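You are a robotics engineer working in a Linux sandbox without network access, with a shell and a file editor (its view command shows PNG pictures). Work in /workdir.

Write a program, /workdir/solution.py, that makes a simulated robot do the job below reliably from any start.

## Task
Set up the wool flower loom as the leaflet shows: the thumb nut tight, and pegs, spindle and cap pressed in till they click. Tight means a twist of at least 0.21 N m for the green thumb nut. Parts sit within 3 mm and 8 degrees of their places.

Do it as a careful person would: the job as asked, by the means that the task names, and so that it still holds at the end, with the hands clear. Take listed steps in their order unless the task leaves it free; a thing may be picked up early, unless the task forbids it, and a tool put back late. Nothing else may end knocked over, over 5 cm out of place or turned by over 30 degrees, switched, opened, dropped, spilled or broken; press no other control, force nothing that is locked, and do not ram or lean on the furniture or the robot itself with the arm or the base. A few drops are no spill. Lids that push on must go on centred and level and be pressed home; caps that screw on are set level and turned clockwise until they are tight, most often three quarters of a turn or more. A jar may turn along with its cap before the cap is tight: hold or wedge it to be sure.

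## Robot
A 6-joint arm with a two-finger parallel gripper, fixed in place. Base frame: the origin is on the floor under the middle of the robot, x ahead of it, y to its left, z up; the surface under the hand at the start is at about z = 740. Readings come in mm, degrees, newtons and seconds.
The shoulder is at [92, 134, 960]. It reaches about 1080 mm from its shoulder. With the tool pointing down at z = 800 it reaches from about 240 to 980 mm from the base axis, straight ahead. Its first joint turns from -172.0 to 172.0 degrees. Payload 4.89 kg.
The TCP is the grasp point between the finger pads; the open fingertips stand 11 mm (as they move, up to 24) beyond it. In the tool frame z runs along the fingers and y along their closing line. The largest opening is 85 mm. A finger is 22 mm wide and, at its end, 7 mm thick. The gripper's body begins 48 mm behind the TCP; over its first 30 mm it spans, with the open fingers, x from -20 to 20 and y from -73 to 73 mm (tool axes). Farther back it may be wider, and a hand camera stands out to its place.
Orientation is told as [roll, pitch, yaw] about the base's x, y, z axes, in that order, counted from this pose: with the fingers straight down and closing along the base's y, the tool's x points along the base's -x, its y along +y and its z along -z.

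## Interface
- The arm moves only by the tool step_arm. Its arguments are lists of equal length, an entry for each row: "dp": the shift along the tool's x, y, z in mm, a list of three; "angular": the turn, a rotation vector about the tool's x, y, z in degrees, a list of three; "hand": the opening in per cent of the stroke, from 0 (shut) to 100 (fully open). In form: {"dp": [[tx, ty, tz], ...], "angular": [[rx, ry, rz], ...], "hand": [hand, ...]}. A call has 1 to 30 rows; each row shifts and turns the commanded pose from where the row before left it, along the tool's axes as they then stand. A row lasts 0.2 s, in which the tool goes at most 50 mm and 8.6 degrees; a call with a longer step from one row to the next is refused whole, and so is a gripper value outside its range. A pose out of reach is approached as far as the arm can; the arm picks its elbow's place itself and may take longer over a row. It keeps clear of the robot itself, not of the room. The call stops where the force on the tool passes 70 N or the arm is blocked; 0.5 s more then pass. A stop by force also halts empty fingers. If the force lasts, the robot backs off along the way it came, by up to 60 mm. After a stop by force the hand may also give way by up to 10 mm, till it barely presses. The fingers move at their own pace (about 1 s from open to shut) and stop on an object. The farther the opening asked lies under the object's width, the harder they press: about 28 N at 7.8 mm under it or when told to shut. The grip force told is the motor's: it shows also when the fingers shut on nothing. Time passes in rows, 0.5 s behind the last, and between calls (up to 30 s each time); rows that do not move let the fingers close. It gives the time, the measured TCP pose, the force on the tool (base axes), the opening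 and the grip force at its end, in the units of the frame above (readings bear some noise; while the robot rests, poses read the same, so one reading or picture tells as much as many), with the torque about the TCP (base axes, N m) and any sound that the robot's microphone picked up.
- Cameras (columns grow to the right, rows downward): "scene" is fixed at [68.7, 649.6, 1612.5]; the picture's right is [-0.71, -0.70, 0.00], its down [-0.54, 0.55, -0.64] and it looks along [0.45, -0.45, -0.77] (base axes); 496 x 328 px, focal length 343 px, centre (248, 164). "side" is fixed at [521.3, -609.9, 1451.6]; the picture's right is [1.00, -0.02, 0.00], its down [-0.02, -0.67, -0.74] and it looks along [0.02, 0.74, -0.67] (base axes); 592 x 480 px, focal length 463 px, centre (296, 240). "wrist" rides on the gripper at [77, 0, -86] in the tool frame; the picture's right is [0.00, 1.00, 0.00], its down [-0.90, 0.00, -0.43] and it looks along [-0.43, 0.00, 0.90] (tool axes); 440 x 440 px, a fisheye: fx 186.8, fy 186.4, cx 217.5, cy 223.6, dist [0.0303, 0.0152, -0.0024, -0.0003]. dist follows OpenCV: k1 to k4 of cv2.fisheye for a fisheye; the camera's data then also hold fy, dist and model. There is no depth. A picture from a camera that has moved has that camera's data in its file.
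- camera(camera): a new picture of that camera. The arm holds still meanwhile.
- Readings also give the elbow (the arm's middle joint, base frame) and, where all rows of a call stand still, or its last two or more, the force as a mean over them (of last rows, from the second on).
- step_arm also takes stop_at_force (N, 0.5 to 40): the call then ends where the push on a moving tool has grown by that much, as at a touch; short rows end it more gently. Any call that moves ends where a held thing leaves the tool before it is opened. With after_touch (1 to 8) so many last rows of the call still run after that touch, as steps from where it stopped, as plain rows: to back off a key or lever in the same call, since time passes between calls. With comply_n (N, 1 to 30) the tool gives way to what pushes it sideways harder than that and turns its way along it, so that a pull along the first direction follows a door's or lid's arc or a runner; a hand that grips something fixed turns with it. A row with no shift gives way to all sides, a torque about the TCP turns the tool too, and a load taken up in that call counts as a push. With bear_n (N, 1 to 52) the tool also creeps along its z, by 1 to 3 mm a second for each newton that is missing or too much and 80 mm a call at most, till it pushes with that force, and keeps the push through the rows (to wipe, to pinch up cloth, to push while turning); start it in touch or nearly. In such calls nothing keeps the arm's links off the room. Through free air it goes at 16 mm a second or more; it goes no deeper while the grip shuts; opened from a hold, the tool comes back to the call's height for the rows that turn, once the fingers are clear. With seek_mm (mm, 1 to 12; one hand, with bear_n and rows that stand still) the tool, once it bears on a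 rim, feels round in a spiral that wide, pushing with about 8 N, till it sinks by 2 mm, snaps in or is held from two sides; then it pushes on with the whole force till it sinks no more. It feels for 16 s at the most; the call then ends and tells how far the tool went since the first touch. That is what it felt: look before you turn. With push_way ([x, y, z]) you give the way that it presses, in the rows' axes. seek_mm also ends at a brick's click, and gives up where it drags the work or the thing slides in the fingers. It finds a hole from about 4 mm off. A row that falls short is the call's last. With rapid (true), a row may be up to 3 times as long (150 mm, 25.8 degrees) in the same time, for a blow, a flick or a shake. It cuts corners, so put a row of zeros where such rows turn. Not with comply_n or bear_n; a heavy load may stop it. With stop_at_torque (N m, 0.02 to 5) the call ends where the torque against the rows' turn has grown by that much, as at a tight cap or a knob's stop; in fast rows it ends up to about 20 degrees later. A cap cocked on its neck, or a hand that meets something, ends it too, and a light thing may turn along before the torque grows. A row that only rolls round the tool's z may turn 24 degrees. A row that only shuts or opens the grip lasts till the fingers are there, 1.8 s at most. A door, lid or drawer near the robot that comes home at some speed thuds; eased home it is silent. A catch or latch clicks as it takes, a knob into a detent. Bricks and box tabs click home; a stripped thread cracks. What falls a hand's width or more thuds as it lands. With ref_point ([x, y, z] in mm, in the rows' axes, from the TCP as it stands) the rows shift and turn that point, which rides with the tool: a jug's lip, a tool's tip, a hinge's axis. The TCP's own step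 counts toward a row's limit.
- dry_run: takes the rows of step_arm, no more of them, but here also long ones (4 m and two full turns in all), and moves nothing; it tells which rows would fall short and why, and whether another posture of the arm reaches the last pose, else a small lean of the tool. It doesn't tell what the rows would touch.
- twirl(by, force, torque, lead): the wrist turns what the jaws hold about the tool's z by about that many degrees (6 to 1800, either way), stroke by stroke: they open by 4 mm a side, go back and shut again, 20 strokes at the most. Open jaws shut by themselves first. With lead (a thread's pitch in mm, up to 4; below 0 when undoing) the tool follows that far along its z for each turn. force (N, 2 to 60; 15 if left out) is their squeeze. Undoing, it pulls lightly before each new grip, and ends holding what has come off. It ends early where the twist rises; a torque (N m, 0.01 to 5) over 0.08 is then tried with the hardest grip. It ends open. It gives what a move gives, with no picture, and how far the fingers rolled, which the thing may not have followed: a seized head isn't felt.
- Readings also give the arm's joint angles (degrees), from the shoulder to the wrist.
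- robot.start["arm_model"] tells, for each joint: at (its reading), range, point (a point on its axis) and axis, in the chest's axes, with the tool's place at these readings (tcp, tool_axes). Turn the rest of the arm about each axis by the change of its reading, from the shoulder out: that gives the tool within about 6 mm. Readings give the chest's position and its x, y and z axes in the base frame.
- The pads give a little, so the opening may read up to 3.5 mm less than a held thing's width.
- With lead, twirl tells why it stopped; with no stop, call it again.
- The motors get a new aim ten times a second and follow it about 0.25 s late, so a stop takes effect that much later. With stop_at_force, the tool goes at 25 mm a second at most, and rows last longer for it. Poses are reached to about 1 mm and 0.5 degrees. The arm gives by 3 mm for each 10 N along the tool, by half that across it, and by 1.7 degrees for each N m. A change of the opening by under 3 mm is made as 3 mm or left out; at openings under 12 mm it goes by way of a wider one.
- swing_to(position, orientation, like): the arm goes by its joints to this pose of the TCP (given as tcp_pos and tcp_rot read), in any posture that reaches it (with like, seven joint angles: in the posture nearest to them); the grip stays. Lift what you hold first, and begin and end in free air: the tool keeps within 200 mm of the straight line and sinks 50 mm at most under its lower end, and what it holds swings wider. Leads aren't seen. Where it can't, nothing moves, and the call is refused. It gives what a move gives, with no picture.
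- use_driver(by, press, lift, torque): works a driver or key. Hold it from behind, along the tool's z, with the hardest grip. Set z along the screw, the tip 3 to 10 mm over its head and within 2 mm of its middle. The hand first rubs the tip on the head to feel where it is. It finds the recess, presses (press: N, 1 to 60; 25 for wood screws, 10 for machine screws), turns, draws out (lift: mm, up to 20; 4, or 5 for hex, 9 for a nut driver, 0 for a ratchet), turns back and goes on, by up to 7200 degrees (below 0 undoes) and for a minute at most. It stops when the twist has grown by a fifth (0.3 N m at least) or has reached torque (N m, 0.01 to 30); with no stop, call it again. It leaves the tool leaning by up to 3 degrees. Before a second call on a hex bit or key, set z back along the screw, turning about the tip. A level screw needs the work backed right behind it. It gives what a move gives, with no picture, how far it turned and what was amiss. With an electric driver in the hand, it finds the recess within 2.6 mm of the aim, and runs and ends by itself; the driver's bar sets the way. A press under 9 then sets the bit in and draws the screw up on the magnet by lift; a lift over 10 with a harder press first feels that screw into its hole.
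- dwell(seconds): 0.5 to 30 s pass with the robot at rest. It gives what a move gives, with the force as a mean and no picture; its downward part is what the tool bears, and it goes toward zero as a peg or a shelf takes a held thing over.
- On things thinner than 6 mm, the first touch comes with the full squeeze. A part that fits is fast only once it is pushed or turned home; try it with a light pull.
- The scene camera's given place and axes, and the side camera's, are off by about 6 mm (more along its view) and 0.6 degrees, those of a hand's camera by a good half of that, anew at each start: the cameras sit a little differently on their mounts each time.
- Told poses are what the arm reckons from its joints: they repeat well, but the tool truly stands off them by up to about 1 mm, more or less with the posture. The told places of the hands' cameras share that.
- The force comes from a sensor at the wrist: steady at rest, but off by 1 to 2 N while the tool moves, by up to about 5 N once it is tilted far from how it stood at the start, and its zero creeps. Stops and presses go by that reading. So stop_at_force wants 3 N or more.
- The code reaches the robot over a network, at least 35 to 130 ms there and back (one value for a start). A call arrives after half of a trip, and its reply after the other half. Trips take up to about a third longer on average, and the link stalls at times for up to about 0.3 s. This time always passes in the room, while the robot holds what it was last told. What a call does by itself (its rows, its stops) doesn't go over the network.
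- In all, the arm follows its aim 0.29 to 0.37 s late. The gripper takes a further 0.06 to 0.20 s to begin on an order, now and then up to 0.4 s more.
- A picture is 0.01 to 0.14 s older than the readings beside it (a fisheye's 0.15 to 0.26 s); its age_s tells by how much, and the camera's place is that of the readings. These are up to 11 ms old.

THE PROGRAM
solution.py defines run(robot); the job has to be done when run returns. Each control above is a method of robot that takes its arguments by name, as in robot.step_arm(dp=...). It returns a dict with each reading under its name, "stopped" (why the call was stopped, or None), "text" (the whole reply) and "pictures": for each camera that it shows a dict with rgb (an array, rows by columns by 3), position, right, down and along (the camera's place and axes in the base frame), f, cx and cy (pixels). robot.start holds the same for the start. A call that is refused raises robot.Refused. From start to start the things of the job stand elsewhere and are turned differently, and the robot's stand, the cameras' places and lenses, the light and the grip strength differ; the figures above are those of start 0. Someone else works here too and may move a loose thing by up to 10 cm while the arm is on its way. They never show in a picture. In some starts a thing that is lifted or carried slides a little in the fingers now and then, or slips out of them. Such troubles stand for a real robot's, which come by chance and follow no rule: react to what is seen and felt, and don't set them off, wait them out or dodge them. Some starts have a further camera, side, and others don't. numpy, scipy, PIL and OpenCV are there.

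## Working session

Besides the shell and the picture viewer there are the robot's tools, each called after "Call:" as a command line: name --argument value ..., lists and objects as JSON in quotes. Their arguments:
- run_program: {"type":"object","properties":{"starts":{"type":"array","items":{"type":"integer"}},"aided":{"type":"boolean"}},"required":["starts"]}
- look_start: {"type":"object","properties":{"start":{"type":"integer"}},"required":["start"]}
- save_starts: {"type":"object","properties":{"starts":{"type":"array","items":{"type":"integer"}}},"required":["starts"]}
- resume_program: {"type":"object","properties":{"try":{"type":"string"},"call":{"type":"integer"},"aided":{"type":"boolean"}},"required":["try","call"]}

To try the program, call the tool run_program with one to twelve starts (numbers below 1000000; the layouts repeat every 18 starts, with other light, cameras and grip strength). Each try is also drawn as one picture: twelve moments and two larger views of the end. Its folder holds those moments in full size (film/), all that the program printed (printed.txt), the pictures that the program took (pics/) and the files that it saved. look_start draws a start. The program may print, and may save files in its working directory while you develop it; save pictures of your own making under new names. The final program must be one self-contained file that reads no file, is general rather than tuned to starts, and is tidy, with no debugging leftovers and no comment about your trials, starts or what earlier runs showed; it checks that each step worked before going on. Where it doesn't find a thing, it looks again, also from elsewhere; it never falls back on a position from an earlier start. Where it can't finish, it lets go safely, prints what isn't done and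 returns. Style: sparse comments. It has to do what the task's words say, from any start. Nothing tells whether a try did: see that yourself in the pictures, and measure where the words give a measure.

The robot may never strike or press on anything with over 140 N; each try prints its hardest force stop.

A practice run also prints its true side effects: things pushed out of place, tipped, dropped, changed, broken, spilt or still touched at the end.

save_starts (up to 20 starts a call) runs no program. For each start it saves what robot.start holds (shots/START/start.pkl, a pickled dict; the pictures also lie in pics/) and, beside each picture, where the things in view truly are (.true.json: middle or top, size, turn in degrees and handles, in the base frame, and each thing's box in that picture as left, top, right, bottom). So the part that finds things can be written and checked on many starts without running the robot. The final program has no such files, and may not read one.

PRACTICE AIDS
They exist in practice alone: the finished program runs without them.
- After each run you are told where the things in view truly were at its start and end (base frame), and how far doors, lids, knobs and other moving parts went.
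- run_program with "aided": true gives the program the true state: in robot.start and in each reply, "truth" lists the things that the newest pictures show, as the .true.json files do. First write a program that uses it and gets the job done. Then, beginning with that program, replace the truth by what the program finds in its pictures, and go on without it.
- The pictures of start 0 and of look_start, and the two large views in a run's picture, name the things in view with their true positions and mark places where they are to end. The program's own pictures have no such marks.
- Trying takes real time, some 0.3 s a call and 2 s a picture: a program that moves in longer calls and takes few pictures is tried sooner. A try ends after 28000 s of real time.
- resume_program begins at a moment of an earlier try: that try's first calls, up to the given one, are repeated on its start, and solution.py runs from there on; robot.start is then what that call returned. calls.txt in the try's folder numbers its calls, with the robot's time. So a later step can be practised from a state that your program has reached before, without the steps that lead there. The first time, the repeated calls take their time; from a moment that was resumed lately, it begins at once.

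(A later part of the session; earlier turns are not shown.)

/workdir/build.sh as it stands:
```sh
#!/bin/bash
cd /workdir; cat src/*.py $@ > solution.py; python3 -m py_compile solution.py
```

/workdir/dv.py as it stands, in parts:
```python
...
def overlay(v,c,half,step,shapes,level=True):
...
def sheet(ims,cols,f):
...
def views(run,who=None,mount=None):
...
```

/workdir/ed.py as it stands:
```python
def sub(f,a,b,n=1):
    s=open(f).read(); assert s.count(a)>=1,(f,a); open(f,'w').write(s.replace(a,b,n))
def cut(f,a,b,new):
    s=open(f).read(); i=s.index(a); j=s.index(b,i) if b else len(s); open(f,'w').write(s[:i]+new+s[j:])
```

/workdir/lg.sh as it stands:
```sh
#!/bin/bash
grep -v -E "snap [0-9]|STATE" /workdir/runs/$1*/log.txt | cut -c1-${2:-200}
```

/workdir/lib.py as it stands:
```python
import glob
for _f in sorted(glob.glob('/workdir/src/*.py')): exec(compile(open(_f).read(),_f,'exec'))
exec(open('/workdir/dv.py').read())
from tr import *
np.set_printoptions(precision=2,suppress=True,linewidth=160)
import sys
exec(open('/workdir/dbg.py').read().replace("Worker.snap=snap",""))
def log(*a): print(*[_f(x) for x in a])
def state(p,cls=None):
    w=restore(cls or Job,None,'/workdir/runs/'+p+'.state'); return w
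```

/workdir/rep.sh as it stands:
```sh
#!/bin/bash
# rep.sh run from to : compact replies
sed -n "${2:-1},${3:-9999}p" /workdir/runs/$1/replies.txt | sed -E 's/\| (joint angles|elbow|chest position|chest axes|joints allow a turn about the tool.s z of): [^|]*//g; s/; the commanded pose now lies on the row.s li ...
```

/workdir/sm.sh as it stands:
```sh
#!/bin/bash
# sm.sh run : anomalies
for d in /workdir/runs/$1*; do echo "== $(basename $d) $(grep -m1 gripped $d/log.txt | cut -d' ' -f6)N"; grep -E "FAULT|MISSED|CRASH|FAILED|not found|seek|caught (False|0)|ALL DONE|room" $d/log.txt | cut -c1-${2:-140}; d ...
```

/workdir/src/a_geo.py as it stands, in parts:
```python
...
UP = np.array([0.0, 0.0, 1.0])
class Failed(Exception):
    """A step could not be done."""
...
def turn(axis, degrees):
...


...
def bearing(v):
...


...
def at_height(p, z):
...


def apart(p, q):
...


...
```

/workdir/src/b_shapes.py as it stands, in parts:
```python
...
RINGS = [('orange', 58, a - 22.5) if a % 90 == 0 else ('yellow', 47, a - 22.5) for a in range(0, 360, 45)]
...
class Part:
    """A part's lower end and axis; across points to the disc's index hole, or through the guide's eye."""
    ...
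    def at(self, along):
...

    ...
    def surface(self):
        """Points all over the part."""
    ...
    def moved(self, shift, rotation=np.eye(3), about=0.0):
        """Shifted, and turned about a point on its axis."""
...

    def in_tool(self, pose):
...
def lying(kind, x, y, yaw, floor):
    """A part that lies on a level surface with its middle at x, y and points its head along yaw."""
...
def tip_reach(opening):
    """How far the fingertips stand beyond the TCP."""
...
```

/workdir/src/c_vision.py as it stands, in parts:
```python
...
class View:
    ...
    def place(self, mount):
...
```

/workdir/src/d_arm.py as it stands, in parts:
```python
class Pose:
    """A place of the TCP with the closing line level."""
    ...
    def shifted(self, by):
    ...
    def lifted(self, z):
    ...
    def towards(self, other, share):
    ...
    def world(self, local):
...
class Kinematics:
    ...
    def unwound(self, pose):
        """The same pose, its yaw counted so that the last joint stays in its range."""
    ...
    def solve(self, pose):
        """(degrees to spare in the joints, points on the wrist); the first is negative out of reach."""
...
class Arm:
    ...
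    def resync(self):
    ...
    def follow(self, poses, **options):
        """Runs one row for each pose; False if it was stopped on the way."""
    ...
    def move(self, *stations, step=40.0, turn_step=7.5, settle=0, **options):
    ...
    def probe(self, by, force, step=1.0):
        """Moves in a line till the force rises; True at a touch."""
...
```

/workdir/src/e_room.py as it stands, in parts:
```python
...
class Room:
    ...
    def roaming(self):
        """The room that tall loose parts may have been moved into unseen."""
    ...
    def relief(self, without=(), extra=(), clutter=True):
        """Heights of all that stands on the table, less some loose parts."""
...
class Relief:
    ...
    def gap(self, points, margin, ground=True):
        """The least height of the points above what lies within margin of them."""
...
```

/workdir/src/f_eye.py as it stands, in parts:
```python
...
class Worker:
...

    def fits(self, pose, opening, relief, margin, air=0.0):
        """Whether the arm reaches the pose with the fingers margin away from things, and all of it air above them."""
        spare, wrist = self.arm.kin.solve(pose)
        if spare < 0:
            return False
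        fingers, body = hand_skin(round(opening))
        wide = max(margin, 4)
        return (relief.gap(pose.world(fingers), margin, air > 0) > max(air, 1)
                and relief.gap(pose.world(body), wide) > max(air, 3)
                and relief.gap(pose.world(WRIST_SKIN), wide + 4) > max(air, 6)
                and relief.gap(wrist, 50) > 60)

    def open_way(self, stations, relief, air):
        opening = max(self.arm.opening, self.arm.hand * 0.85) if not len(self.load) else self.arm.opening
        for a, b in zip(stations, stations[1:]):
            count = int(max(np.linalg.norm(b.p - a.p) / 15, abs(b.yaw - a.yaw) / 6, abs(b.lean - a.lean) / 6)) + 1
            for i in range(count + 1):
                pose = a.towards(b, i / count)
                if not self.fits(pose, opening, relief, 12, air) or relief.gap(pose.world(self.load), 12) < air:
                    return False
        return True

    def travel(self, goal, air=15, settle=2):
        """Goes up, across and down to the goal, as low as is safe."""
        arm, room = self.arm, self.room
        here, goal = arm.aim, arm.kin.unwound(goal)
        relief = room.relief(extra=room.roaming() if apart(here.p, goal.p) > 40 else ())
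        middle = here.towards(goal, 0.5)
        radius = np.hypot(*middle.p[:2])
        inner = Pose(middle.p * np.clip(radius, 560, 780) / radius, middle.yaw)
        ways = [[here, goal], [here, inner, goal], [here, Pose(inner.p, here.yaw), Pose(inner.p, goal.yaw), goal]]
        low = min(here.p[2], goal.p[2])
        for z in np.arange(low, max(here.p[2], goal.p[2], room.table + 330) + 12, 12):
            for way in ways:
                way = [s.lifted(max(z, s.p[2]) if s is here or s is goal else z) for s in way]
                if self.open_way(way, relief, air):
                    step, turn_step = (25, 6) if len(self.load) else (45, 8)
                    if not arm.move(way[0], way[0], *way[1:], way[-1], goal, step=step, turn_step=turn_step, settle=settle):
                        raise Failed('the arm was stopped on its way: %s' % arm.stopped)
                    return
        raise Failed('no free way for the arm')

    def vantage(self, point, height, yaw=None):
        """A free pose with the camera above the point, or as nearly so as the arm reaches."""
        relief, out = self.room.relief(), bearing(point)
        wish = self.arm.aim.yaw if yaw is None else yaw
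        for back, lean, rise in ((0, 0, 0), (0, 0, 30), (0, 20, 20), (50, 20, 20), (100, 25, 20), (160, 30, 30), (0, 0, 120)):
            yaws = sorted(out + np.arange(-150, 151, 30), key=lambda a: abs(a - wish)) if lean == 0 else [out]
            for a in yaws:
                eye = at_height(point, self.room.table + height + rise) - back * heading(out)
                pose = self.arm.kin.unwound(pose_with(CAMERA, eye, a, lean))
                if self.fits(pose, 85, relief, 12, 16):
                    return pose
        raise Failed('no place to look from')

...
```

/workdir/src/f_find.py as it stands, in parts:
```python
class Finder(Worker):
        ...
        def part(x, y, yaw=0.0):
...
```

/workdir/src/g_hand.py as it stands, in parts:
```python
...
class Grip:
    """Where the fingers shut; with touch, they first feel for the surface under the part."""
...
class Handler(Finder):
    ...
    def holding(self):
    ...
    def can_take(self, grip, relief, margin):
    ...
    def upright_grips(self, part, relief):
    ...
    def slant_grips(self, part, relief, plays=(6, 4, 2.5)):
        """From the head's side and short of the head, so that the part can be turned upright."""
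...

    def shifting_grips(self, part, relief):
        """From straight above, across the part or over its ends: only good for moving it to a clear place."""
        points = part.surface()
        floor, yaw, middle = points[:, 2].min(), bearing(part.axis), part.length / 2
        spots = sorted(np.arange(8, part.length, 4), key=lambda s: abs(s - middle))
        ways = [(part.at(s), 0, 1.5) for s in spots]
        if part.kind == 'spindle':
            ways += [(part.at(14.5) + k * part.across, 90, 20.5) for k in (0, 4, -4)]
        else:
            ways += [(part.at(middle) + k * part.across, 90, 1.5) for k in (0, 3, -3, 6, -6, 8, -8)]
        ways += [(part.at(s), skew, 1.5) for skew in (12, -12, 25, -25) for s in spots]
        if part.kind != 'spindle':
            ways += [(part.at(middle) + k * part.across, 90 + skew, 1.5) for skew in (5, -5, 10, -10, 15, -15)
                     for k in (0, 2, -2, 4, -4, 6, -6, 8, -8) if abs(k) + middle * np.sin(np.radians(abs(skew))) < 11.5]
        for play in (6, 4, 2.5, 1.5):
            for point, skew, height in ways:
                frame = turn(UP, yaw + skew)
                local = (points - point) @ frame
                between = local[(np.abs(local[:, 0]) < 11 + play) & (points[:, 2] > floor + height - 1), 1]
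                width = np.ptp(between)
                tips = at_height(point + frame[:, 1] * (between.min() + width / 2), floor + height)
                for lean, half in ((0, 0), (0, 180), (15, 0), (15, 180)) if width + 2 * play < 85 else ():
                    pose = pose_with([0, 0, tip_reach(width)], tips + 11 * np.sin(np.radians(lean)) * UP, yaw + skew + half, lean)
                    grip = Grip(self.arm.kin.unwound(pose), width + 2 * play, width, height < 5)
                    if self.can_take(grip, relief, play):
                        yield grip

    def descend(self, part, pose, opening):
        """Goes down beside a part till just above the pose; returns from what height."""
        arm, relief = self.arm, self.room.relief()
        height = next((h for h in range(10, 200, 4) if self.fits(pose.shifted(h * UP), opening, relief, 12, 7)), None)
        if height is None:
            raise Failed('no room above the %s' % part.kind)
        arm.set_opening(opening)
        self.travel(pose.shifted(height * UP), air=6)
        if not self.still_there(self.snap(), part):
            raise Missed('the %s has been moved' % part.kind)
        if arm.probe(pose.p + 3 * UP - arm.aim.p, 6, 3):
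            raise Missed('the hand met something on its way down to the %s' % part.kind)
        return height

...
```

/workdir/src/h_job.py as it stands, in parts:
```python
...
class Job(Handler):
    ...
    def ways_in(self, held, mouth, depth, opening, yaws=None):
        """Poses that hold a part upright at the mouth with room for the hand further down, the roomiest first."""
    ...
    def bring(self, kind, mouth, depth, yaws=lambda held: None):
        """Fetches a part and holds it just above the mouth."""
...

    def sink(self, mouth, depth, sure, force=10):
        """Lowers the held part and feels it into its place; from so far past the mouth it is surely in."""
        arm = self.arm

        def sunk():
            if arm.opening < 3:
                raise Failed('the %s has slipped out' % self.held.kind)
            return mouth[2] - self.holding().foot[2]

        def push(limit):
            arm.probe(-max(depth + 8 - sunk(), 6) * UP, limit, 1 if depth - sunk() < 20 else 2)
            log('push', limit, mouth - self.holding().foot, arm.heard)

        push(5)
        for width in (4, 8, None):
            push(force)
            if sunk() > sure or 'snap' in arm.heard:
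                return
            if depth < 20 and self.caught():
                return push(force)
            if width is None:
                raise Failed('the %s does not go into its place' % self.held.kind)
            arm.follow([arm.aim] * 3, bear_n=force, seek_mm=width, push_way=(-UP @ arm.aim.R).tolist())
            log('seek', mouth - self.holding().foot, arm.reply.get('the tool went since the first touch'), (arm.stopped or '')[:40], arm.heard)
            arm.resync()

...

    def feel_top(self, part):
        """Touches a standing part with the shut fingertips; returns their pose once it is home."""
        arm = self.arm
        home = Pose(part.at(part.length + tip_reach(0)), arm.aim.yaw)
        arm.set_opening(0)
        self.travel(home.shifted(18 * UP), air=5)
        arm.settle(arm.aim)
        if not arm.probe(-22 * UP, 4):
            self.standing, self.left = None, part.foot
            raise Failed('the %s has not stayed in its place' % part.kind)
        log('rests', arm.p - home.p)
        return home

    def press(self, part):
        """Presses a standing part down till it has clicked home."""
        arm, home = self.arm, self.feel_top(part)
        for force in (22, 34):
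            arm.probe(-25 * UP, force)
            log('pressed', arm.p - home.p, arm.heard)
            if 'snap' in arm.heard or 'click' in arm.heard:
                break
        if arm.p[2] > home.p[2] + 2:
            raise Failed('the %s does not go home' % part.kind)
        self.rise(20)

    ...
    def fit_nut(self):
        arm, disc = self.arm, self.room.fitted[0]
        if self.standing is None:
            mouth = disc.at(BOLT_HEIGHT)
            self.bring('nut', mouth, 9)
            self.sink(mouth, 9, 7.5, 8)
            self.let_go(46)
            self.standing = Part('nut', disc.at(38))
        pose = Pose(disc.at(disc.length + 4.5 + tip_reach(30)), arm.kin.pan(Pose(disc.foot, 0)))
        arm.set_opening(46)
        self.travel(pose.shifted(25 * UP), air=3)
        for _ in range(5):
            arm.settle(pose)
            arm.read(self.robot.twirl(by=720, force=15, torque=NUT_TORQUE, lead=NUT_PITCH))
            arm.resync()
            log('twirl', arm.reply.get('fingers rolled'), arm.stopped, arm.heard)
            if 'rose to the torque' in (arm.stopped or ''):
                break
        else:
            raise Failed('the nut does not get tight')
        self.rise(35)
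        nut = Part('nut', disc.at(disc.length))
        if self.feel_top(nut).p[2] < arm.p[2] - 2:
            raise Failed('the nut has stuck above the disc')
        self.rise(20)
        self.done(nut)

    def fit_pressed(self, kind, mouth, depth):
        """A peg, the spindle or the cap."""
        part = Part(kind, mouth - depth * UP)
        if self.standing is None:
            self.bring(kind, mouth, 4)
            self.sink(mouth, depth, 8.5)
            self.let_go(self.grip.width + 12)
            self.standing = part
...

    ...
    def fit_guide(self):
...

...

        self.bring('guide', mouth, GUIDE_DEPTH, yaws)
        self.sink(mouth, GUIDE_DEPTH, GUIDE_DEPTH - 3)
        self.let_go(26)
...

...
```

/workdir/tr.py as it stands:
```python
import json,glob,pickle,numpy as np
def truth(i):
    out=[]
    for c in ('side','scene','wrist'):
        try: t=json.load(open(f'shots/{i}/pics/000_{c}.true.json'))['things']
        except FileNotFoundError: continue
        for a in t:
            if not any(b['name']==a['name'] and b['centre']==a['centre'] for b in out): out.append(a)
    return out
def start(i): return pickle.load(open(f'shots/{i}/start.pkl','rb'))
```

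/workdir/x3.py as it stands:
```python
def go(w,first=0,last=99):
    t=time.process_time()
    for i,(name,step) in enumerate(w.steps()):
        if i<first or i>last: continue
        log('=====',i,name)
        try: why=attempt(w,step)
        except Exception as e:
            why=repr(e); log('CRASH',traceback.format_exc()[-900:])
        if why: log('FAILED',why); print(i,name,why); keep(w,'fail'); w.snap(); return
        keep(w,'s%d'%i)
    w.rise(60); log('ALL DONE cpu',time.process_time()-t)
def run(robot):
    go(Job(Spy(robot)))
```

Call:
run_program --starts '[23,24,27,28,12,13]'

```text
start 23: the program ran to its end; ended at 1376 s after 565 calls; force stops 0; side effects: none; picture: runs/025_start23/film.png
truly, at the start (base frame, mm): white petal disc middle [802.0, 575.0, 755.0], turned 59.0 degrees; orange wool bobbin middle [506.0, 691.0, 770.0], turned 73.0 degrees; blue yarn guide middle [687.0, -60.0, 782.0], turned -90.0 degrees; green thumb nut middle [489.0, 415.0, 748.0], turned 140.0 degrees; orange loom peg middle [749.0, 276.0, 747.0], turned 92.0 degrees; orange loom peg middle [567.0, -114.0, 747.0], turned -16.0 degrees; orange loom peg middle [773.0, 138.0, 747.0], turned 112.0 degrees; orange loom peg middle [697.0, -117.0, 747.0], turned -72.0 degrees; yellow loom peg middle [716.0, 9.0, 747.0], turned -167.0 degrees; yellow loom peg middle [558.0, -71.0, 747.0], turned 153.0 degrees; yellow loom peg middle [582.0, -238.0, 747.0], turned 172.0 degrees; yellow loom peg middle [770.0, 15.0, 747.0], turned -51.0 degrees; wooden spindle middle [538.0, 134.0, 750.0], turned 118.0 degrees; red spindle cap middle [684.0, -166.0, 750.0], turned -167.0 degrees
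truly, at the end (base frame, mm): white petal disc middle [655.0, 305.0, 777.0], turned -90.0 degrees; orange wool bobbin middle [680.0, 144.0, 797.0], turned 31.0 degrees; blue yarn guide middle [610.0, 195.0, 782.0], turned -90.0 degrees; green thumb nut middle [655.0, 305.0, 800.0], turned 105.0 degrees; orange loom peg middle [654.0, 363.0, 793.0], turned 112.0 degrees; orange loom peg middle [597.0, 305.0, 793.0], turned 146.0 degrees; orange loom peg middle [713.0, 306.0, 793.0], turned -32.0 degrees; orange loom peg middle [655.0, 247.0, 793.0], turned -78.0 degrees; yellow loom peg middle [688.0, 339.0, 785.0], turned 2.0 degrees; yellow loom peg middle [622.0, 272.0, 785.0], turned -75.0 degrees; yellow loom peg middle [621.0, 338.0, 785.0], turned 88.0 degrees; yellow loom peg middle [688.0, 272.0, 785.0], turned -73.0 degrees; wooden spindle middle [680.0, 145.0, 794.0], turned 20.0 degrees; red spindle cap middle [680.0, 145.0, 839.0], turned -142.0 degrees; peg block middle [645.0, -18.0, 750.0], turned -90.0 degrees; leaflet middle [951.0, 243.0, 873.0], turned -91.0 degrees

start 24: the program ran to its end; ended at 1410 s after 580 calls; force stops 0; side effects: none; picture: runs/025_start24/film.png
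truly, at the start (base frame, mm): white petal disc middle [578.0, 511.0, 755.0], turned 147.0 degrees; orange wool bobbin middle [841.0, 582.0, 770.0], turned -45.0 degrees; blue yarn guide middle [687.0, -60.0, 782.0], turned -90.0 degrees; green thumb nut middle [866.0, 653.0, 748.0], turned 150.0 degrees; orange loom peg middle [780.0, 279.0, 747.0], turned -130.0 degrees; orange loom peg middle [719.0, -26.0, 747.0], turned -102.0 degrees; orange loom peg middle [633.0, -223.0, 747.0], turned -135.0 degrees; orange loom peg middle [647.0, -124.0, 747.0], turned 55.0 degrees; yellow loom peg middle [567.0, 188.0, 747.0], turned 14.0 degrees; yellow loom peg middle [558.0, 135.0, 747.0], turned -137.0 degrees; yellow loom peg middle [742.0, -136.0, 747.0], turned -33.0 degrees; yellow loom peg middle [543.0, -11.0, 747.0], turned -98.0 degrees; wooden spindle middle [801.0, 111.0, 750.0], turned -96.0 degrees; red spindle cap middle [770.0, -62.0, 750.0], turned -72.0 degrees; peg block middle [645.0, -18.0, 750.0], turned -90.0 degrees
truly, at the end (base frame, mm): white petal disc middle [655.0, 305.0, 777.0], turned -90.0 degrees; orange wool bobbin middle [679.0, 145.0, 797.0], turned -67.0 degrees; blue yarn guide middle [610.0, 195.0, 782.0], turned -89.0 degrees; green thumb nut middle [655.0, 305.0, 800.0], turned 108.0 degrees; orange loom peg middle [597.0, 305.0, 793.0], turned 169.0 degrees; orange loom peg middle [655.0, 247.0, 793.0], turned -25.0 degrees; orange loom peg middle [655.0, 363.0, 793.0], turned 68.0 degrees; orange loom peg middle [713.0, 304.0, 793.0], turned 6.0 degrees; yellow loom peg middle [622.0, 338.0, 785.0], turned 86.0 degrees; yellow loom peg middle [688.0, 338.0, 785.0], turned -1.0 degrees; yellow loom peg middle [688.0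, 271.0, 785.0], turned 16.0 degrees; yellow loom peg middle [621.0, 272.0, 785.0], turned -107.0 degrees; wooden spindle middle [680.0, 145.0, 794.0], turned -10.0 degrees; red spindle cap middle [680.0, 145.0, 839.0], turned -52.0 degrees; peg block middle [646.0, -13.0, 750.0], turned -89.0 degrees; leaflet middle [980.0, 269.0, 873.0], turned -86.0 degrees

start 27: the program ran to its end; ended at 122 s after 62 calls; force stops 0; side effects: none; picture: runs/025_start27/film.png
truly, at the start (base frame, mm): white petal disc middle [481.0, 584.0, 755.0], turned 146.0 degrees; orange wool bobbin middle [682.0, 696.0, 770.0], turned -145.0 degrees; blue yarn guide middle [637.0, -10.0, 782.0], turned -90.0 degrees; green thumb nut middle [590.0, 781.0, 748.0], turned -165.0 degrees; orange loom peg middle [599.0, -122.0, 747.0], turned -150.0 degrees; orange loom peg middle [466.0, 224.0, 747.0], turned 66.0 degrees; orange loom peg middle [483.0, 100.0, 747.0], turned -21.0 degrees; orange loom peg middle [514.0, 169.0, 747.0], turned 4.0 degrees; yellow loom peg middle [721.0, 8.0, 747.0], turned -100.0 degrees; yellow loom peg middle [696.0, -69.0, 747.0], turned -28.0 degrees; yellow loom peg middle [679.0, 40.0, 747.0], turned -10.0 degrees; yellow loom peg middle [675.0, -126.0, 747.0], turned -140.0 degrees; wooden spindle middle [461.0, -54.0, 750.0], turned -78.0 degrees; red spindle cap middle [515.0, -129.0, 750.0], turned -167.0 degrees; leaflet middle [896.0, 313.0, 873.0], turned -100.0 degrees; peg block middle [595.0, 32.0, 750.0], turned -90.0 degrees
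truly, at the end (base frame, mm): white petal disc middle [605.0, 355.0, 777.0], turned -90.0 degrees; orange wool bobbin middle [682.0, 696.0, 770.0], turned -145.0 degrees; blue yarn guide middle [637.0, -10.0, 782.0], turned -90.0 degrees; green thumb nut middle [590.0, 781.0, 748.0], turned -165.0 degrees; orange loom peg middle [599.0, -122.0, 747.0], turned -150.0 degrees; orange loom peg middle [466.0, 224.0, 747.0], turned 66.0 degrees; orange loom peg middle [483.0, 100.0, 747.0], turned -21.0 degrees; orange loom peg middle [514.0, 169.0, 747.0], turned 4.0 degrees; yellow loom peg middle [721.0, 8.0, 747.0], turned -100.0 degrees; yellow loom peg middle [696.0, -69.0, 747.0], turned -28.0 degrees; yellow loom peg middle [679.0, 40.0, 747.0], turned -10.0 degrees; yellow loom peg middle [675.0, -126.0, 747.0], turned -140.0 degrees; wooden spindle middle [461.0, -54.0, 750.0], turned -78.0 degrees; red spindle cap middle [515.0, -129.0, 750.0], turned -167.0 degrees
2 the nut no free way for the arm

start 28: the program ran to its end; ended at 1226 s after 498 calls; force stops 0; side effects: none; picture: runs/025_start28/film.png
truly, at the start (base frame, mm): white petal disc middle [869.0, 472.0, 755.0], turned 160.0 degrees; orange wool bobbin middle [677.0, 468.0, 770.0], turned -134.0 degrees; blue yarn guide middle [779.0, -74.0, 782.0], turned -88.0 degrees; green thumb nut middle [787.0, 735.0, 748.0], turned 137.0 degrees; orange loom peg middle [661.0, -159.0, 747.0], turned -25.0 degrees; orange loom peg middle [608.0, 197.0, 747.0], turned -154.0 degrees; orange loom peg middle [729.0, 62.0, 747.0], turned -100.0 degrees; orange loom peg middle [825.0, 40.0, 747.0], turned 33.0 degrees; yellow loom peg middle [660.0, 4.0, 747.0], turned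 144.0 degrees; yellow loom peg middle [642.0, 255.0, 747.0], turned 89.0 degrees; yellow loom peg middle [788.0, -197.0, 747.0], turned -166.0 degrees; yellow loom peg middle [857.0, -53.0, 747.0], turned 99.0 degrees; wooden spindle middle [566.0, 97.0, 750.0], turned -81.0 degrees; red spindle cap middle [750.0, -174.0, 750.0], turned 1.0 degrees; peg block middle [735.0, -33.0, 750.0], turned -88.0 degrees
truly, at the end (base frame, mm): white petal disc middle [755.0, 305.0, 777.0], turned -90.0 degrees; orange wool bobbin middle [779.0, 145.0, 797.0], turned -159.0 degrees; blue yarn guide middle [710.0, 195.0, 782.0], turned -90.0 degrees; green thumb nut middle [755.0, 305.0, 800.0], turned 105.0 degrees; orange loom peg middle [697.0, 305.0, 793.0], turned 158.0 degrees; orange loom peg middle [755.0, 363.0, 793.0], turned 94.0 degrees; orange loom peg middle [756.0, 247.0, 793.0], turned -62.0 degrees; orange loom peg middle [813.0, 305.0, 793.0], turned -49.0 degrees; yellow loom peg middle [722.0, 338.0, 785.0], turned 107.0 degrees; yellow loom peg middle [722.0, 272.0, 785.0], turned -110.0 degrees; yellow loom peg middle [789.0, 338.0, 785.0], turned 70.0 degrees; yellow loom peg middle [789.0, 272.0, 785.0], turned -63.0 degrees; wooden spindle middle [780.0, 145.0, 794.0], turned -61.0 degrees; red spindle cap middle [780.0, 145.0, 839.0], turned 13.0 degrees; peg block middle [735.0, -33.0, 750.0], turned -88.0 degrees; leaflet middle [1054.0, 139.0, 873.0], turned -102.0 degrees

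start 12: the program ran to its end; ended at 1540 s after 691 calls; force stops 0; side effects: none; picture: runs/025_start12/film.png
truly, at the start (base frame, mm): white petal disc middle [475.0, 488.0, 755.0], turned -114.0 degrees; orange wool bobbin middle [611.0, 676.0, 770.0], turned 144.0 degrees; blue yarn guide middle [689.0, -37.0, 782.0], turned -92.0 degrees; green thumb nut middle [680.0, 546.0, 748.0], turned -141.0 degrees; orange loom peg middle [524.0, 39.0, 747.0], turned 86.0 degrees; orange loom peg middle [572.0, -73.0, 747.0], turned 92.0 degrees; orange loom peg middle [551.0, 170.0, 747.0], turned -143.0 degrees; orange loom peg middle [728.0, -5.0, 747.0], turned 173.0 degrees; yellow loom peg middle [507.0, 233.0, 747.0], turned -53.0 degrees; yellow loom peg middle [592.0, -180.0, 747.0], turned -167.0 degrees; yellow loom peg middle [589.0, -253.0, 747.0], turned -165.0 degrees; yellow loom peg middle [721.0, -167.0, 747.0], turned -138.0 degrees; wooden spindle middle [640.0, -145.0, 750.0], turned -127.0 degrees; red spindle cap middle [663.0, -242.0, 750.0], turned 75.0 degrees
truly, at the end (base frame, mm): white petal disc middle [655.0, 305.0, 777.0], turned -90.0 degrees; orange wool bobbin middle [680.0, 145.0, 797.0], turned 109.0 degrees; blue yarn guide middle [684.0, -37.0, 782.0], turned -93.0 degrees; green thumb nut middle [655.0, 305.0, 800.0], turned -176.0 degrees; orange loom peg middle [655.0, 363.0, 793.0], turned 69.0 degrees; orange loom peg middle [598.0, 305.0, 793.0], turned -170.0 degrees; orange loom peg middle [655.0, 247.0, 793.0], turned -81.0 degrees; orange loom peg middle [713.0, 305.0, 793.0], turned -47.0 degrees; yellow loom peg middle [689.0, 339.0, 785.0], turned 110.0 degrees; yellow loom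 peg middle [622.0, 338.0, 785.0], turned 91.0 degrees; yellow loom peg middle [622.0, 272.0, 785.0], turned -120.0 degrees; yellow loom peg middle [689.0, 272.0, 785.0], turned -15.0 degrees; wooden spindle middle [680.0, 145.0, 794.0], turned 5.0 degrees; red spindle cap middle [520.0, 199.0, 753.0], turned -159.0 degrees; peg block middle [645.0, 7.0, 750.0], turned -93.0 degrees; leaflet middle [971.0, 175.0, 873.0], turned -85.0 degrees
13 the cap the cap could not be taken

start 13: the program ran to its end; ended at 1353 s after 556 calls; force stops 0; side effects: none; picture: runs/025_start13/film.png
truly, at the start (base frame, mm): white petal disc middle [558.0, 399.0, 755.0], turned 116.0 degrees; orange wool bobbin middle [713.0, 299.0, 770.0], turned -136.0 degrees; blue yarn guide middle [637.0, -160.0, 782.0], turned -90.0 degrees; green thumb nut middle [802.0, 593.0, 748.0], turned 166.0 degrees; orange loom peg middle [742.0, -141.0, 747.0], turned 77.0 degrees; orange loom peg middle [480.0, 204.0, 747.0], turned 145.0 degrees; orange loom peg middle [556.0, -16.0, 747.0], turned -100.0 degrees; orange loom peg middle [747.0, -66.0, 747.0], turned -4.0 degrees; yellow loom peg middle [528.0, -281.0, 747.0], turned -28.0 degrees; yellow loom peg middle [509.0, 134.0, 747.0], turned -124.0 degrees; yellow loom peg middle [470.0, 88.0, 747.0], turned 160.0 degrees; yellow loom peg middle [477.0, -135.0, 747.0], turned -71.0 degrees; wooden spindle middle [749.0, 76.0, 750.0], turned 4.0 degrees; red spindle cap middle [630.0, -276.0, 750.0], turned -1.0 degrees
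truly, at the end (base frame, mm): white petal disc middle [605.0, 205.0, 777.0], turned -89.0 degrees; orange wool bobbin middle [630.0, 45.0, 797.0], turned -155.0 degrees; blue yarn guide middle [560.0, 95.0, 782.0], turned -90.0 degrees; green thumb nut middle [605.0, 205.0, 800.0], turned 128.0 degrees; orange loom peg middle [605.0, 263.0, 793.0], turned 73.0 degrees; orange loom peg middle [606.0, 147.0, 793.0], turned -54.0 degrees; orange loom peg middle [547.0, 204.0, 793.0], turned -97.0 degrees; orange loom peg middle [663.0, 205.0, 793.0], turned 29.0 degrees; yellow loom peg middle [572.0, 238.0, 785.0], turned 82.0 degrees; yellow loom peg middle [638.0, 238.0, 785.0], turned 32.0 degrees; yellow loom peg middle [639.0, 172.0, 785.0], turned -80.0 degrees; yellow loom peg middle [572.0, 171.0, 785.0], turned -105.0 degrees; wooden spindle middle [630.0, 45.0, 794.0], turned 12.0 degrees; red spindle cap middle [630.0, 45.0, 839.0], turned 27.0 degrees; peg block middle [594.0, -120.0, 750.0], turned -89.0 degrees; leaflet middle [932.0, 109.0, 873.0], turned -102.0 degrees
```

```bash
cd /workdir; ./sm.sh 025
```

```text
== 025_start12 21.5N
[431] FAULT the arm was stopped on its way: stopped in row 19: the held thing left the tool; the commanded pose is now the measured one
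[438] not found yellow 0.0 [658.17, 97.47, 739.6] 65
[438] not found orange 0.0 [658.17, 97.47, 739.6] 65
[438] not found spindle 0.0 [658.17, 97.47, 739.6] 65
[438] not found nut 0.0 [658.17, 97.47, 739.6] 65
[438] not found cap 0.07 [658.17, 97.47, 739.6] 65
[438] FAULT there is no room for the fingers at the cap
[456] caught False [0.14, 3.49, 0.8] [-0.6, 0.9, 0.7]
[458] seek [3.17, 3.14, 7.9] [-3.9, -3.5, -2.4]  
[466] FAULT the cap has not stayed in its place
[470] not found cap 0.0 [679.13, 146.24, 739.6] 22
[470] not found cap 0.0 [679.13, 146.24, 739.6] 110
[496] caught False [-4.42, -0.38, 1.2] [0.3, 1.0, 0.4]
[498] seek [-0.45, -0.43, 1.2] [0.2, 0.3, -0.4]  
[506] FAULT the cap has not stayed in its place
[510] not found cap 0.0 [679.13, 146.24, 739.6] 22
[688] FAULT the cap could not be taken
[690] FAILED the cap could not be taken
== 025_start13 22.6N
[47] seek [-0.15, 1.56, 48.24] [0.0, -1.1, -1.0] stopped in row 3: it sank and bears agai 
[123] caught False [0.42, 3.67, 1.4] [2.0, -0.2, 1.8]
[125] seek [0.06, 0.89, 6.01] [-0.2, -0.6, -5.6] stopped in row 3: it sank and bears agai 
[136] FAULT the yellow does not go home
[304] not found yellow -0.0 [557.07, -16.0, 740.5] 65
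[304] not found orange -0.02 [557.07, -16.0, 740.5] 65
[304] not found spindle 0.0 [557.07, -16.0, 740.5] 65
[304] not found nut -0.38 [557.07, -16.0, 740.5] 65
[304] not found cap -0.29 [557.07, -16.0, 740.5] 65
[304] sweep room ([601.99, -16.04, 766.39], -90.0, 0.0) ([506.99, -16.04, 766.39], -90.0, 0.0) 4
[310] swept room [-1.09, -0.06, 0.81] [0.9, 0.0, -1.1]
[332] caught False [-0.49, 3.5, 1.1] [3.6, -0.4, 2.2]
[334] seek [-6.13, 0.45, 11.05] [5.5, 0.3, -4.5]  
[344] FAULT the orange does not go home
[351] FAULT the orange has not stayed in its place
[355] not found orange -0.33 [663.87, 206.19, 740.5] 22
[355] not found orange 0.0 [663.87, 206.19, 740.5] 110
[556] ALL DONE cpu 38.59
== 025_start23 26.7N
[169] FAULT the yellow has not stayed in its place
[215] not found yellow -0.05 [651.46, 330.57, 739.1] 22
[215] not found yellow 0.0 [651.46, 330.57, 739.1] 110
[246] not found yellow -0.05 [651.46, 330.57, 739.1] 22
[246] not found yellow 0.0 [651.46, 330.57, 739.1] 110
[499] caught False [-1.34, 1.71, 1.4] [1.2, -3.6, 3.4]
[501] seek [0.0, 0.27, 9.64] [0.2, -0.1, -8.1] stopped in row 3: it sank and bears agai 
[565] ALL DONE cpu 34.29
== 025_start24 39.2N
[47] seek [0.49, 1.73, 47.55] [-0.5, -0.8, -0.3] stopped in row 3: it sank and bears agai 
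[54] not found yellow 0.0 [865.15, 652.36, 740.2] 65
[54] not found orange 0.0 [865.15, 652.36, 740.2] 65
[54] not found spindle 0.0 [865.15, 652.36, 740.2] 65
[54] not found nut 0.0 [865.15, 652.36, 740.2] 65
[54] not found cap 0.0 [865.15, 652.36, 740.2] 65
[56] neighbour room ('bobbin', [839.96, 581.79, 740.2], [0.0, 0.0, 1.0], 0.0) True
[344] MISSED the fingers shut on nothing
[580] ALL DONE cpu 36.91
== 025_start27 23.1N
[51] FAULT no free way for the arm
[53] FAULT no free way for the arm
[55] FAULT no free way for the arm
[57] FAULT no free way for the arm
[59] FAULT no free way for the arm
[61] FAILED no free way for the arm
== 025_start28 28.9N
[498] ALL DONE cpu 30.39
```

```bash
cd /workdir && rng(){ ./lg.sh $1 ${4:-120} | awk -v a=$2 -v b=$3 '{n=substr($1,2)+0} n>=a&&n<=b' | grep -v "not found"; }; echo 13; rng 025_start13 115 142; rng 025_start13 312 351 | grep -v -E "found|still"; echo 23; rng 025_start23 150 169; echo 24; rng 025_start24 335 346 160;  declare -f rng > rng.sh
```

```text
13
[115] gripped yellow 12 11.7 22.7 [-0.38, 0.27, -0.28]
[121] push 5 [-0.64, -0.02, 0.29] 
[122] push 10 [-0.54, 0.08, 0.49] 
[123] caught False [0.42, 3.67, 1.4] [2.0, -0.2, 1.8]
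[125] seek [0.06, 0.89, 6.01] [-0.2, -0.6, -5.6] stopped in row 3: it sank and bears agai 
[126] push 10 [0.12, 0.95, 6.01] 
[127] caught True [0.0, 0.1, 1.6] [2.4, 0.1, 1.8]
[128] push 10 [0.12, 0.93, 5.74] 
[134] rests [-0.83, -0.46, 5.3]
[135] pressed [0.37, -0.56, 4.4] 
[136] pressed [0.87, -0.06, 4.3] 
[136] FAULT the yellow does not go home
[314] fetch ('orange', [449.28, -42.18, 745.94], [0.98, 0.193, 0.05], 101.1) True (-180.0, 37.14, 25, 12)
[321] touch [0.36, 0.48, -1.5]
[324] gripped orange 12 11.7 23.5 [0.36, 0.38, -0.4]
[330] push 5 [-0.52, 0.34, 6.25] 
[331] push 10 [-0.55, 0.46, 6.32] 
[332] caught False [-0.49, 3.5, 1.1] [3.6, -0.4, 2.2]
[334] seek [-6.13, 0.45, 11.05] [5.5, 0.3, -4.5]  
[335] push 10 [-6.67, 0.92, 13.15] 
[342] rests [0.43, 0.61, 11.6]
[343] pressed [0.83, 0.21, 11.6] 
[344] pressed [4.03, 1.21, 11.6] 
[344] FAULT the orange does not go home
[351] FAULT the orange has not stayed in its place
23
[152] touch [-0.08, -0.23, -1.08]
[154] gripped yellow 12 12.1 26.6 [0.12, -0.13, 0.02]
[160] push 5 [0.86, 0.13, 0.34] 
[161] push 10 [0.76, 0.13, 0.84] 
[162] caught True [-2.88, 1.55, 1.6] [1.3, 0.5, 2.3]
[163] push 10 [2.33, -1.51, 0.07] 
[169] FAULT the yellow has not stayed in its place
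24
[337] still orange [0.5, 1.0] 0.24
[341] touch [0.35, -0.56, -1.97]
[344] gripped orange 20.43 0.0 29.4 [1.05, -1.16, 5.53]
[344] MISSED the fingers shut on nothing
```

```bash
cd /workdir && . rng.sh; rng 025_start24 330 336 200; rng 025_start27 48 51 200;  rng 025_start12 420 466 130; ./rep.sh 025_start24 342 344 | cut -c1-220; cat > t1.py <<'E'
from lib import *
ims=[]
for r,lo,hi,c in (('025_start24',333,350,None),('025_start12',432,530,None)):
  for v in views(r):
    if lo<=v.d['call']<=hi and v.d['who'] in('look','descend') and len(ims)<10:
        c=at_height(v.eye,750) if v.d['who']=='look' else v.tool.world([0,0,45])
        im=overlay(v,c,45,0.36,[],level=False); cv2.putText(im,str(v.d['call']),(3,14),0,.5,(255,255,255)); ims.append(im)
sheet(ims,5,'v/a.png')
E
python3 t1.py
```

```text
[330] pressed [0.59, 0.26, -0.1] snap
[331] ===== 8 an orange peg
[334] found orange 0.65 [647.05, -124.4, 158.7] 0.86 740.2
[334] fetch ('orange', [673.57, -134.73, 745.64], [-0.931, 0.363, 0.05], -111.3) False (-25.0, 15.0, 32.43, 20.43)
[49] disc ('disc', [604.33, 355.68, 762.28], [0.0, 0.002, 1.0], -67.1)
[49] ===== 2 the nut
[51] found nut 0.6 [588.41, 781.32] 0.82 740.6
[51] fetch ('nut', [588.41, 781.32, 740.6], [0.0, 0.0, 1.0], 0.0) True (53.02, 16.0, 46, 30)
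[51] FAULT no free way for the arm
[420] ===== 13 the cap
[422] found cap 0.79 [662.26, -240.25] 0.94 739.6
[422] fetch ('cap', [662.26, -240.25, 739.6], [0.0, 0.0, 1.0], 0.0) True (-19.94, 0.0, 42, 26)
[425] still cap [0.0, 0.0] 0.85
[429] gripped cap 26 25.5 21.5 [-0.56, 0.25, 0.48]
[431] FAULT the arm was stopped on its way: stopped in row 19: the held thing left the tool; the commanded pose is now the measure
[436] found cap 0.44 [652.07, 95.9] 0.92 739.6
[438] found cap 0.6 [658.17, 97.47] 0.99 739.6
[438] fetch ('cap', [658.17, 97.47, 739.6], [0.0, 0.0, 1.0], 0.0) False None
[438] FAULT there is no room for the fingers at the cap
[442] found cap 0.59 [655.31, 96.86] 0.98 759.6
[442] fetch ('cap', [655.31, 96.86, 759.6], [0.0, 0.0, 1.0], 0.0) True (38.41, 0.0, 42, 26)
[444] still cap [0.0, 0.0] 0.27
[449] gripped cap 26 28.8 22.2 [0.39, -0.06, 0.48]
[454] push 5 [-0.5, -0.45, -1.4] 
[455] push 10 [-1.15, -0.45, 5.7] 
[456] caught False [0.14, 3.49, 0.8] [-0.6, 0.9, 0.7]
[458] seek [3.17, 3.14, 7.9] [-3.9, -3.5, -2.4]  
[459] push 10 [4.2, 2.58, 10.2] 
[466] FAULT the cap has not stayed in its place
[342] step_arm {} 3 38.151171928577504 | 891.3 | pos: [667.9, -139.7, 766.6] | rot: [0.1, -14.9, 133.6] | force: [-0.2, 0.7, -0.6] | mean force: [-0.24, 0.9, -0.65] | torque: [-0.07, 0.01, 0.03] | opening: 32.3 | ff: 0.2
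[343] step_arm {} 2 38.151171928577504 | 892.4 | pos: [667.2, -138.9, 767.6] | rot: [0.1, -14.9, 133.6] | force: [-0.1, 0.7, -0.8] | torque: [-0.07, 0.03, 0.03] | opening: 32.3 | ff: 0.0 
[344] step_arm {} 3 0.0 | 894.4 | pos: [668.5, -140.3, 773.2] | rot: [0.1, -14.8, 133.6] | force: [0.4, -1.5, 12.0] | mean force: [0.39, -0.83, 6.83] | torque: [-0.02, -0.02, 0.02] | opening: 0.0 | ff: 29.4 
```

View /workdir/v/a.png

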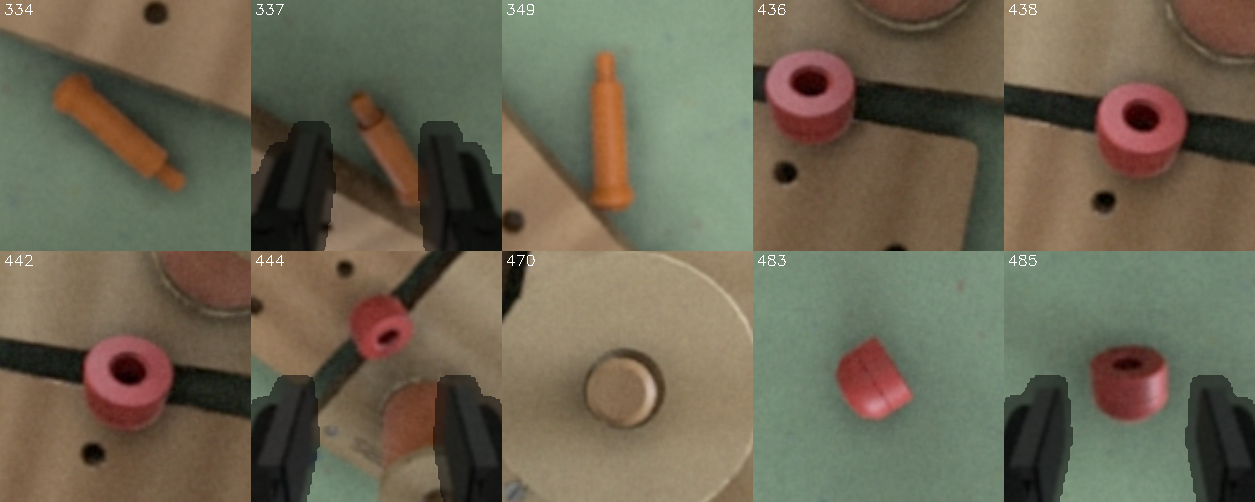

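```bash
cd /workdir && python3 - <<'E'
from ed import *
cut('src/h_job.py','    def sink(','    def feel_top(','''    def sink(self, mouth, depth, least, force=10):
        """Lowers the held part and feels it into its place, till it clicks or is at least so far past the mouth."""
        arm = self.arm

        def push(limit):
            way = depth - (mouth[2] - self.holding().foot[2])
            arm.probe(-(max(way, 0) + 4 + 0.3 * limit) * UP, limit, 1 if way < 20 else 2)
            log('push', limit, mouth - self.holding().foot, arm.heard)
            if arm.opening < 3:
                raise Failed('the %s has slipped out' % self.held.kind)
            return mouth[2] - self.holding().foot[2] > least or 'snap' in arm.heard

        push(5)
        for width in (4, 8, None):
            if push(force):
                return
            if width is None:
                raise Failed('the %s does not go into its place' % self.held.kind)
            arm.follow([arm.aim] * 3, bear_n=8, seek_mm=width, push_way=(-UP @ arm.aim.R).tolist())
            log('seek', mouth - self.holding().foot, arm.reply.get('the tool went since the first touch'), (arm.stopped or '')[:40], arm.heard)
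            arm.resync()

''')
sub('src/h_job.py','''            self.bring(kind, mouth, 4)
            self.sink(mouth, depth, 8.5)
''','''            self.bring(kind, mouth, depth)
            self.sink(mouth, depth, 3.5, 15)
''')
sub('src/h_job.py','self.sink(mouth, 9, 7.5, 8)','self.sink(mouth, 9, 6, 8)')
sub('src/h_job.py','GUIDE_DEPTH - 3)','GUIDE_DEPTH - 4)')
sub('src/h_job.py','''        for force in (22, 34):
            arm.probe(-25 * UP, force)
            log('pressed', arm.p - home.p, arm.heard)
            if 'snap' in arm.heard or 'click' in arm.heard:
                break
''','''        for force in (20, 26, 32):
            arm.probe(-25 * UP, force)
            log('pressed', arm.p - home.p, arm.heard)
            if 'snap' in arm.heard and arm.p[2] < home.p[2] + 2:
                break
            if force < 32:
                arm.move(home.lifted(arm.p[2] + 4), step=3, settle=2)
''')
cut('src/g_hand.py','    def shifting_grips(','    def descend(','''    def shifting_grips(self, part, relief):
        """From straight above, across the part or over its ends: only good for moving it to a clear place."""
        points = part.surface()
        floor, yaw, middle = points[:, 2].min(), bearing(part.axis), part.length / 2
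        spots = sorted(np.arange(16, part.length, 4), key=lambda s: abs(s - middle))
        ways = [(part.at(s), 0, 1.5) for s in spots + [12, 8]]
        if part.kind == 'spindle':
            ways += [(part.at(14.5) + k * part.across, 90, 20.5) for k in (0, 4, -4)]
        else:
            ways += [(part.at(middle) + k * part.across, 90 + skew, 1.5) for skew in (0, 5, -5, 10, -10, 15, -15)
                     for k in (0, 2, -2, 4, -4, 6, -6, 8, -8) if abs(k) + middle * np.sin(np.radians(abs(skew))) < 11.5]
        ways += [(part.at(s), skew, 1.5) for skew in (12, -12, 24, -24) for s in spots
                 if relief.gap(part.moved(0, turn(UP, skew), s).surface(), 1, False) > 0]
        for play, (point, skew, height) in product((6, 4, 2.5, 1.5), ways):
            frame = turn(UP, yaw + skew)
            local = (points - point) @ frame
            between = local[(np.abs(local[:, 0]) < 11 + play) & (points[:, 2] > floor + height - 1), 1]
            width = np.ptp(between)
            tcp = at_height(point + frame[:, 1] * (between.min() + width / 2), floor + height + tip_reach(width))
            for half in (0, 180) if width + 2 * play < 85 else ():
                grip = Grip(self.arm.kin.unwound(Pose(tcp, yaw + skew + half)), width + 2 * play, width, height < 5)
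                if self.can_take(grip, relief, play):
                    yield grip

''')
E
cat > t1.py <<'E'
from lib import *
w=state('025_start27/fail'); p=Part('nut',[588.41, 781.32, 740.6])
g=next(w.upright_grips(p,w.room.relief([p]))); k=w.arm.kin
v=views('025_start27','look')[-1]
log(g.pose,[round(k.solve(g.pose.shifted(z*UP))[0]) for z in (0,30,60,90,120,150)],v.tool,k.solve(k.unwound(v.tool))[0])
# room for pegs pushed home
w=state('025_start28/s2'); d=w.room.fitted[0]
for ring in sorted(RINGS,key=lambda r:r[0]=='orange'):
    kind=ring[0]; p=lying(kind,560,-100,0,w.room.table); w.room.labels[:]=0
    g=next(w.slant_grips(p,w.room.relief())); m=d.ring(*ring[1:])
    print(kind,[len(list(w.ways_in(p.in_tool(g.pose),m,dep,22))) for dep in (4,11)],end=' '); w.room.fitted.append(Part(kind,m-11*UP))
E
python3 t1.py
```

```text
([585.71, 777.74, 768.99], 53.0, 16.0) [23, 22, 21, 20, 18, 15] ([512.0, 789.6, 803.7], -187.1, 0.1) 1.93
yellow [32, 0] yellow [16, 0] yellow [45, 0] yellow [44, 0] orange [29, 29] orange [2, 2] orange [15, 15] orange [23, 23] 
```

```bash
cd /workdir && python3 - <<'E'
from ed import *
sub('src/h_job.py','''            self.bring(kind, mouth, depth)
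            self.sink(mouth, depth, 3.5, 15)
''','''            short = kind == 'yellow'  # the fingers would meet the disc before it clicks
            self.bring(kind, mouth, 4 if short else depth)
            self.sink(mouth, 5 if short else depth, 3, 9 if short else 15)
''')
cut('src/f_eye.py','    def travel(','    def vantage(','''    def plan(self, here, goal, relief, air):
        """The lowest free way across, or None."""
        middle = here.towards(goal, 0.5)
        radius = np.hypot(*middle.p[:2])
        inner = Pose(middle.p * np.clip(radius, 560, 780) / radius, middle.yaw)
        ways = [[here, goal], [here, inner, goal], [here, Pose(inner.p, here.yaw), Pose(inner.p, goal.yaw), goal]]
        for z in np.arange(min(here.p[2], goal.p[2]), max(here.p[2], goal.p[2], self.room.table + 330) + 12, 12):
            for way in ways:
                way = [s.lifted(max(z, s.p[2]) if s is here or s is goal else z) for s in way]
                if self.open_way(way, relief, air):
                    return way
        return None

    def travel(self, goal, air=15):
        """Goes up, across and down to the goal."""
        arm, room = self.arm, self.room
        here, goal = arm.aim, arm.kin.unwound(goal)
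        way = apart(here.p, goal.p) > 40 and self.plan(here, goal, room.relief(extra=room.roaming()), air)
        way = way or self.plan(here, goal, room.relief(), air)
        if not way:
            raise Failed('no free way for the arm')
        step, turn_step = (25, 6) if len(self.load) else (45, 8)
        if not arm.move(way[0], *way, way[-1], goal, step=step, turn_step=turn_step, settle=2):
            raise Failed('the arm was stopped on its way: %s' % arm.stopped)

''')
sub('src/f_eye.py','def fits(self, pose, opening, relief, margin, air=0.0):','def fits(self, pose, opening, relief, margin, air=0.0, strain=0.0):')
sub('src/f_eye.py','if spare < 0:','if spare < -strain:')
sub('src/f_eye.py','self.fits(pose, opening, relief, 12, air) or','self.fits(pose, opening, relief, 12, air, 4) or')
sub('src/f_eye.py','''                if self.fits(pose, 85, relief, 12, 16):
                    return pose''','''                if self.fits(pose, 85, relief, 12, 16) and self.arm.kin.solve(pose.shifted(50 * UP))[0] > 0:
                    return pose''')
E
./build.sh dbg.py x3.py
```

```text
(no output)
```

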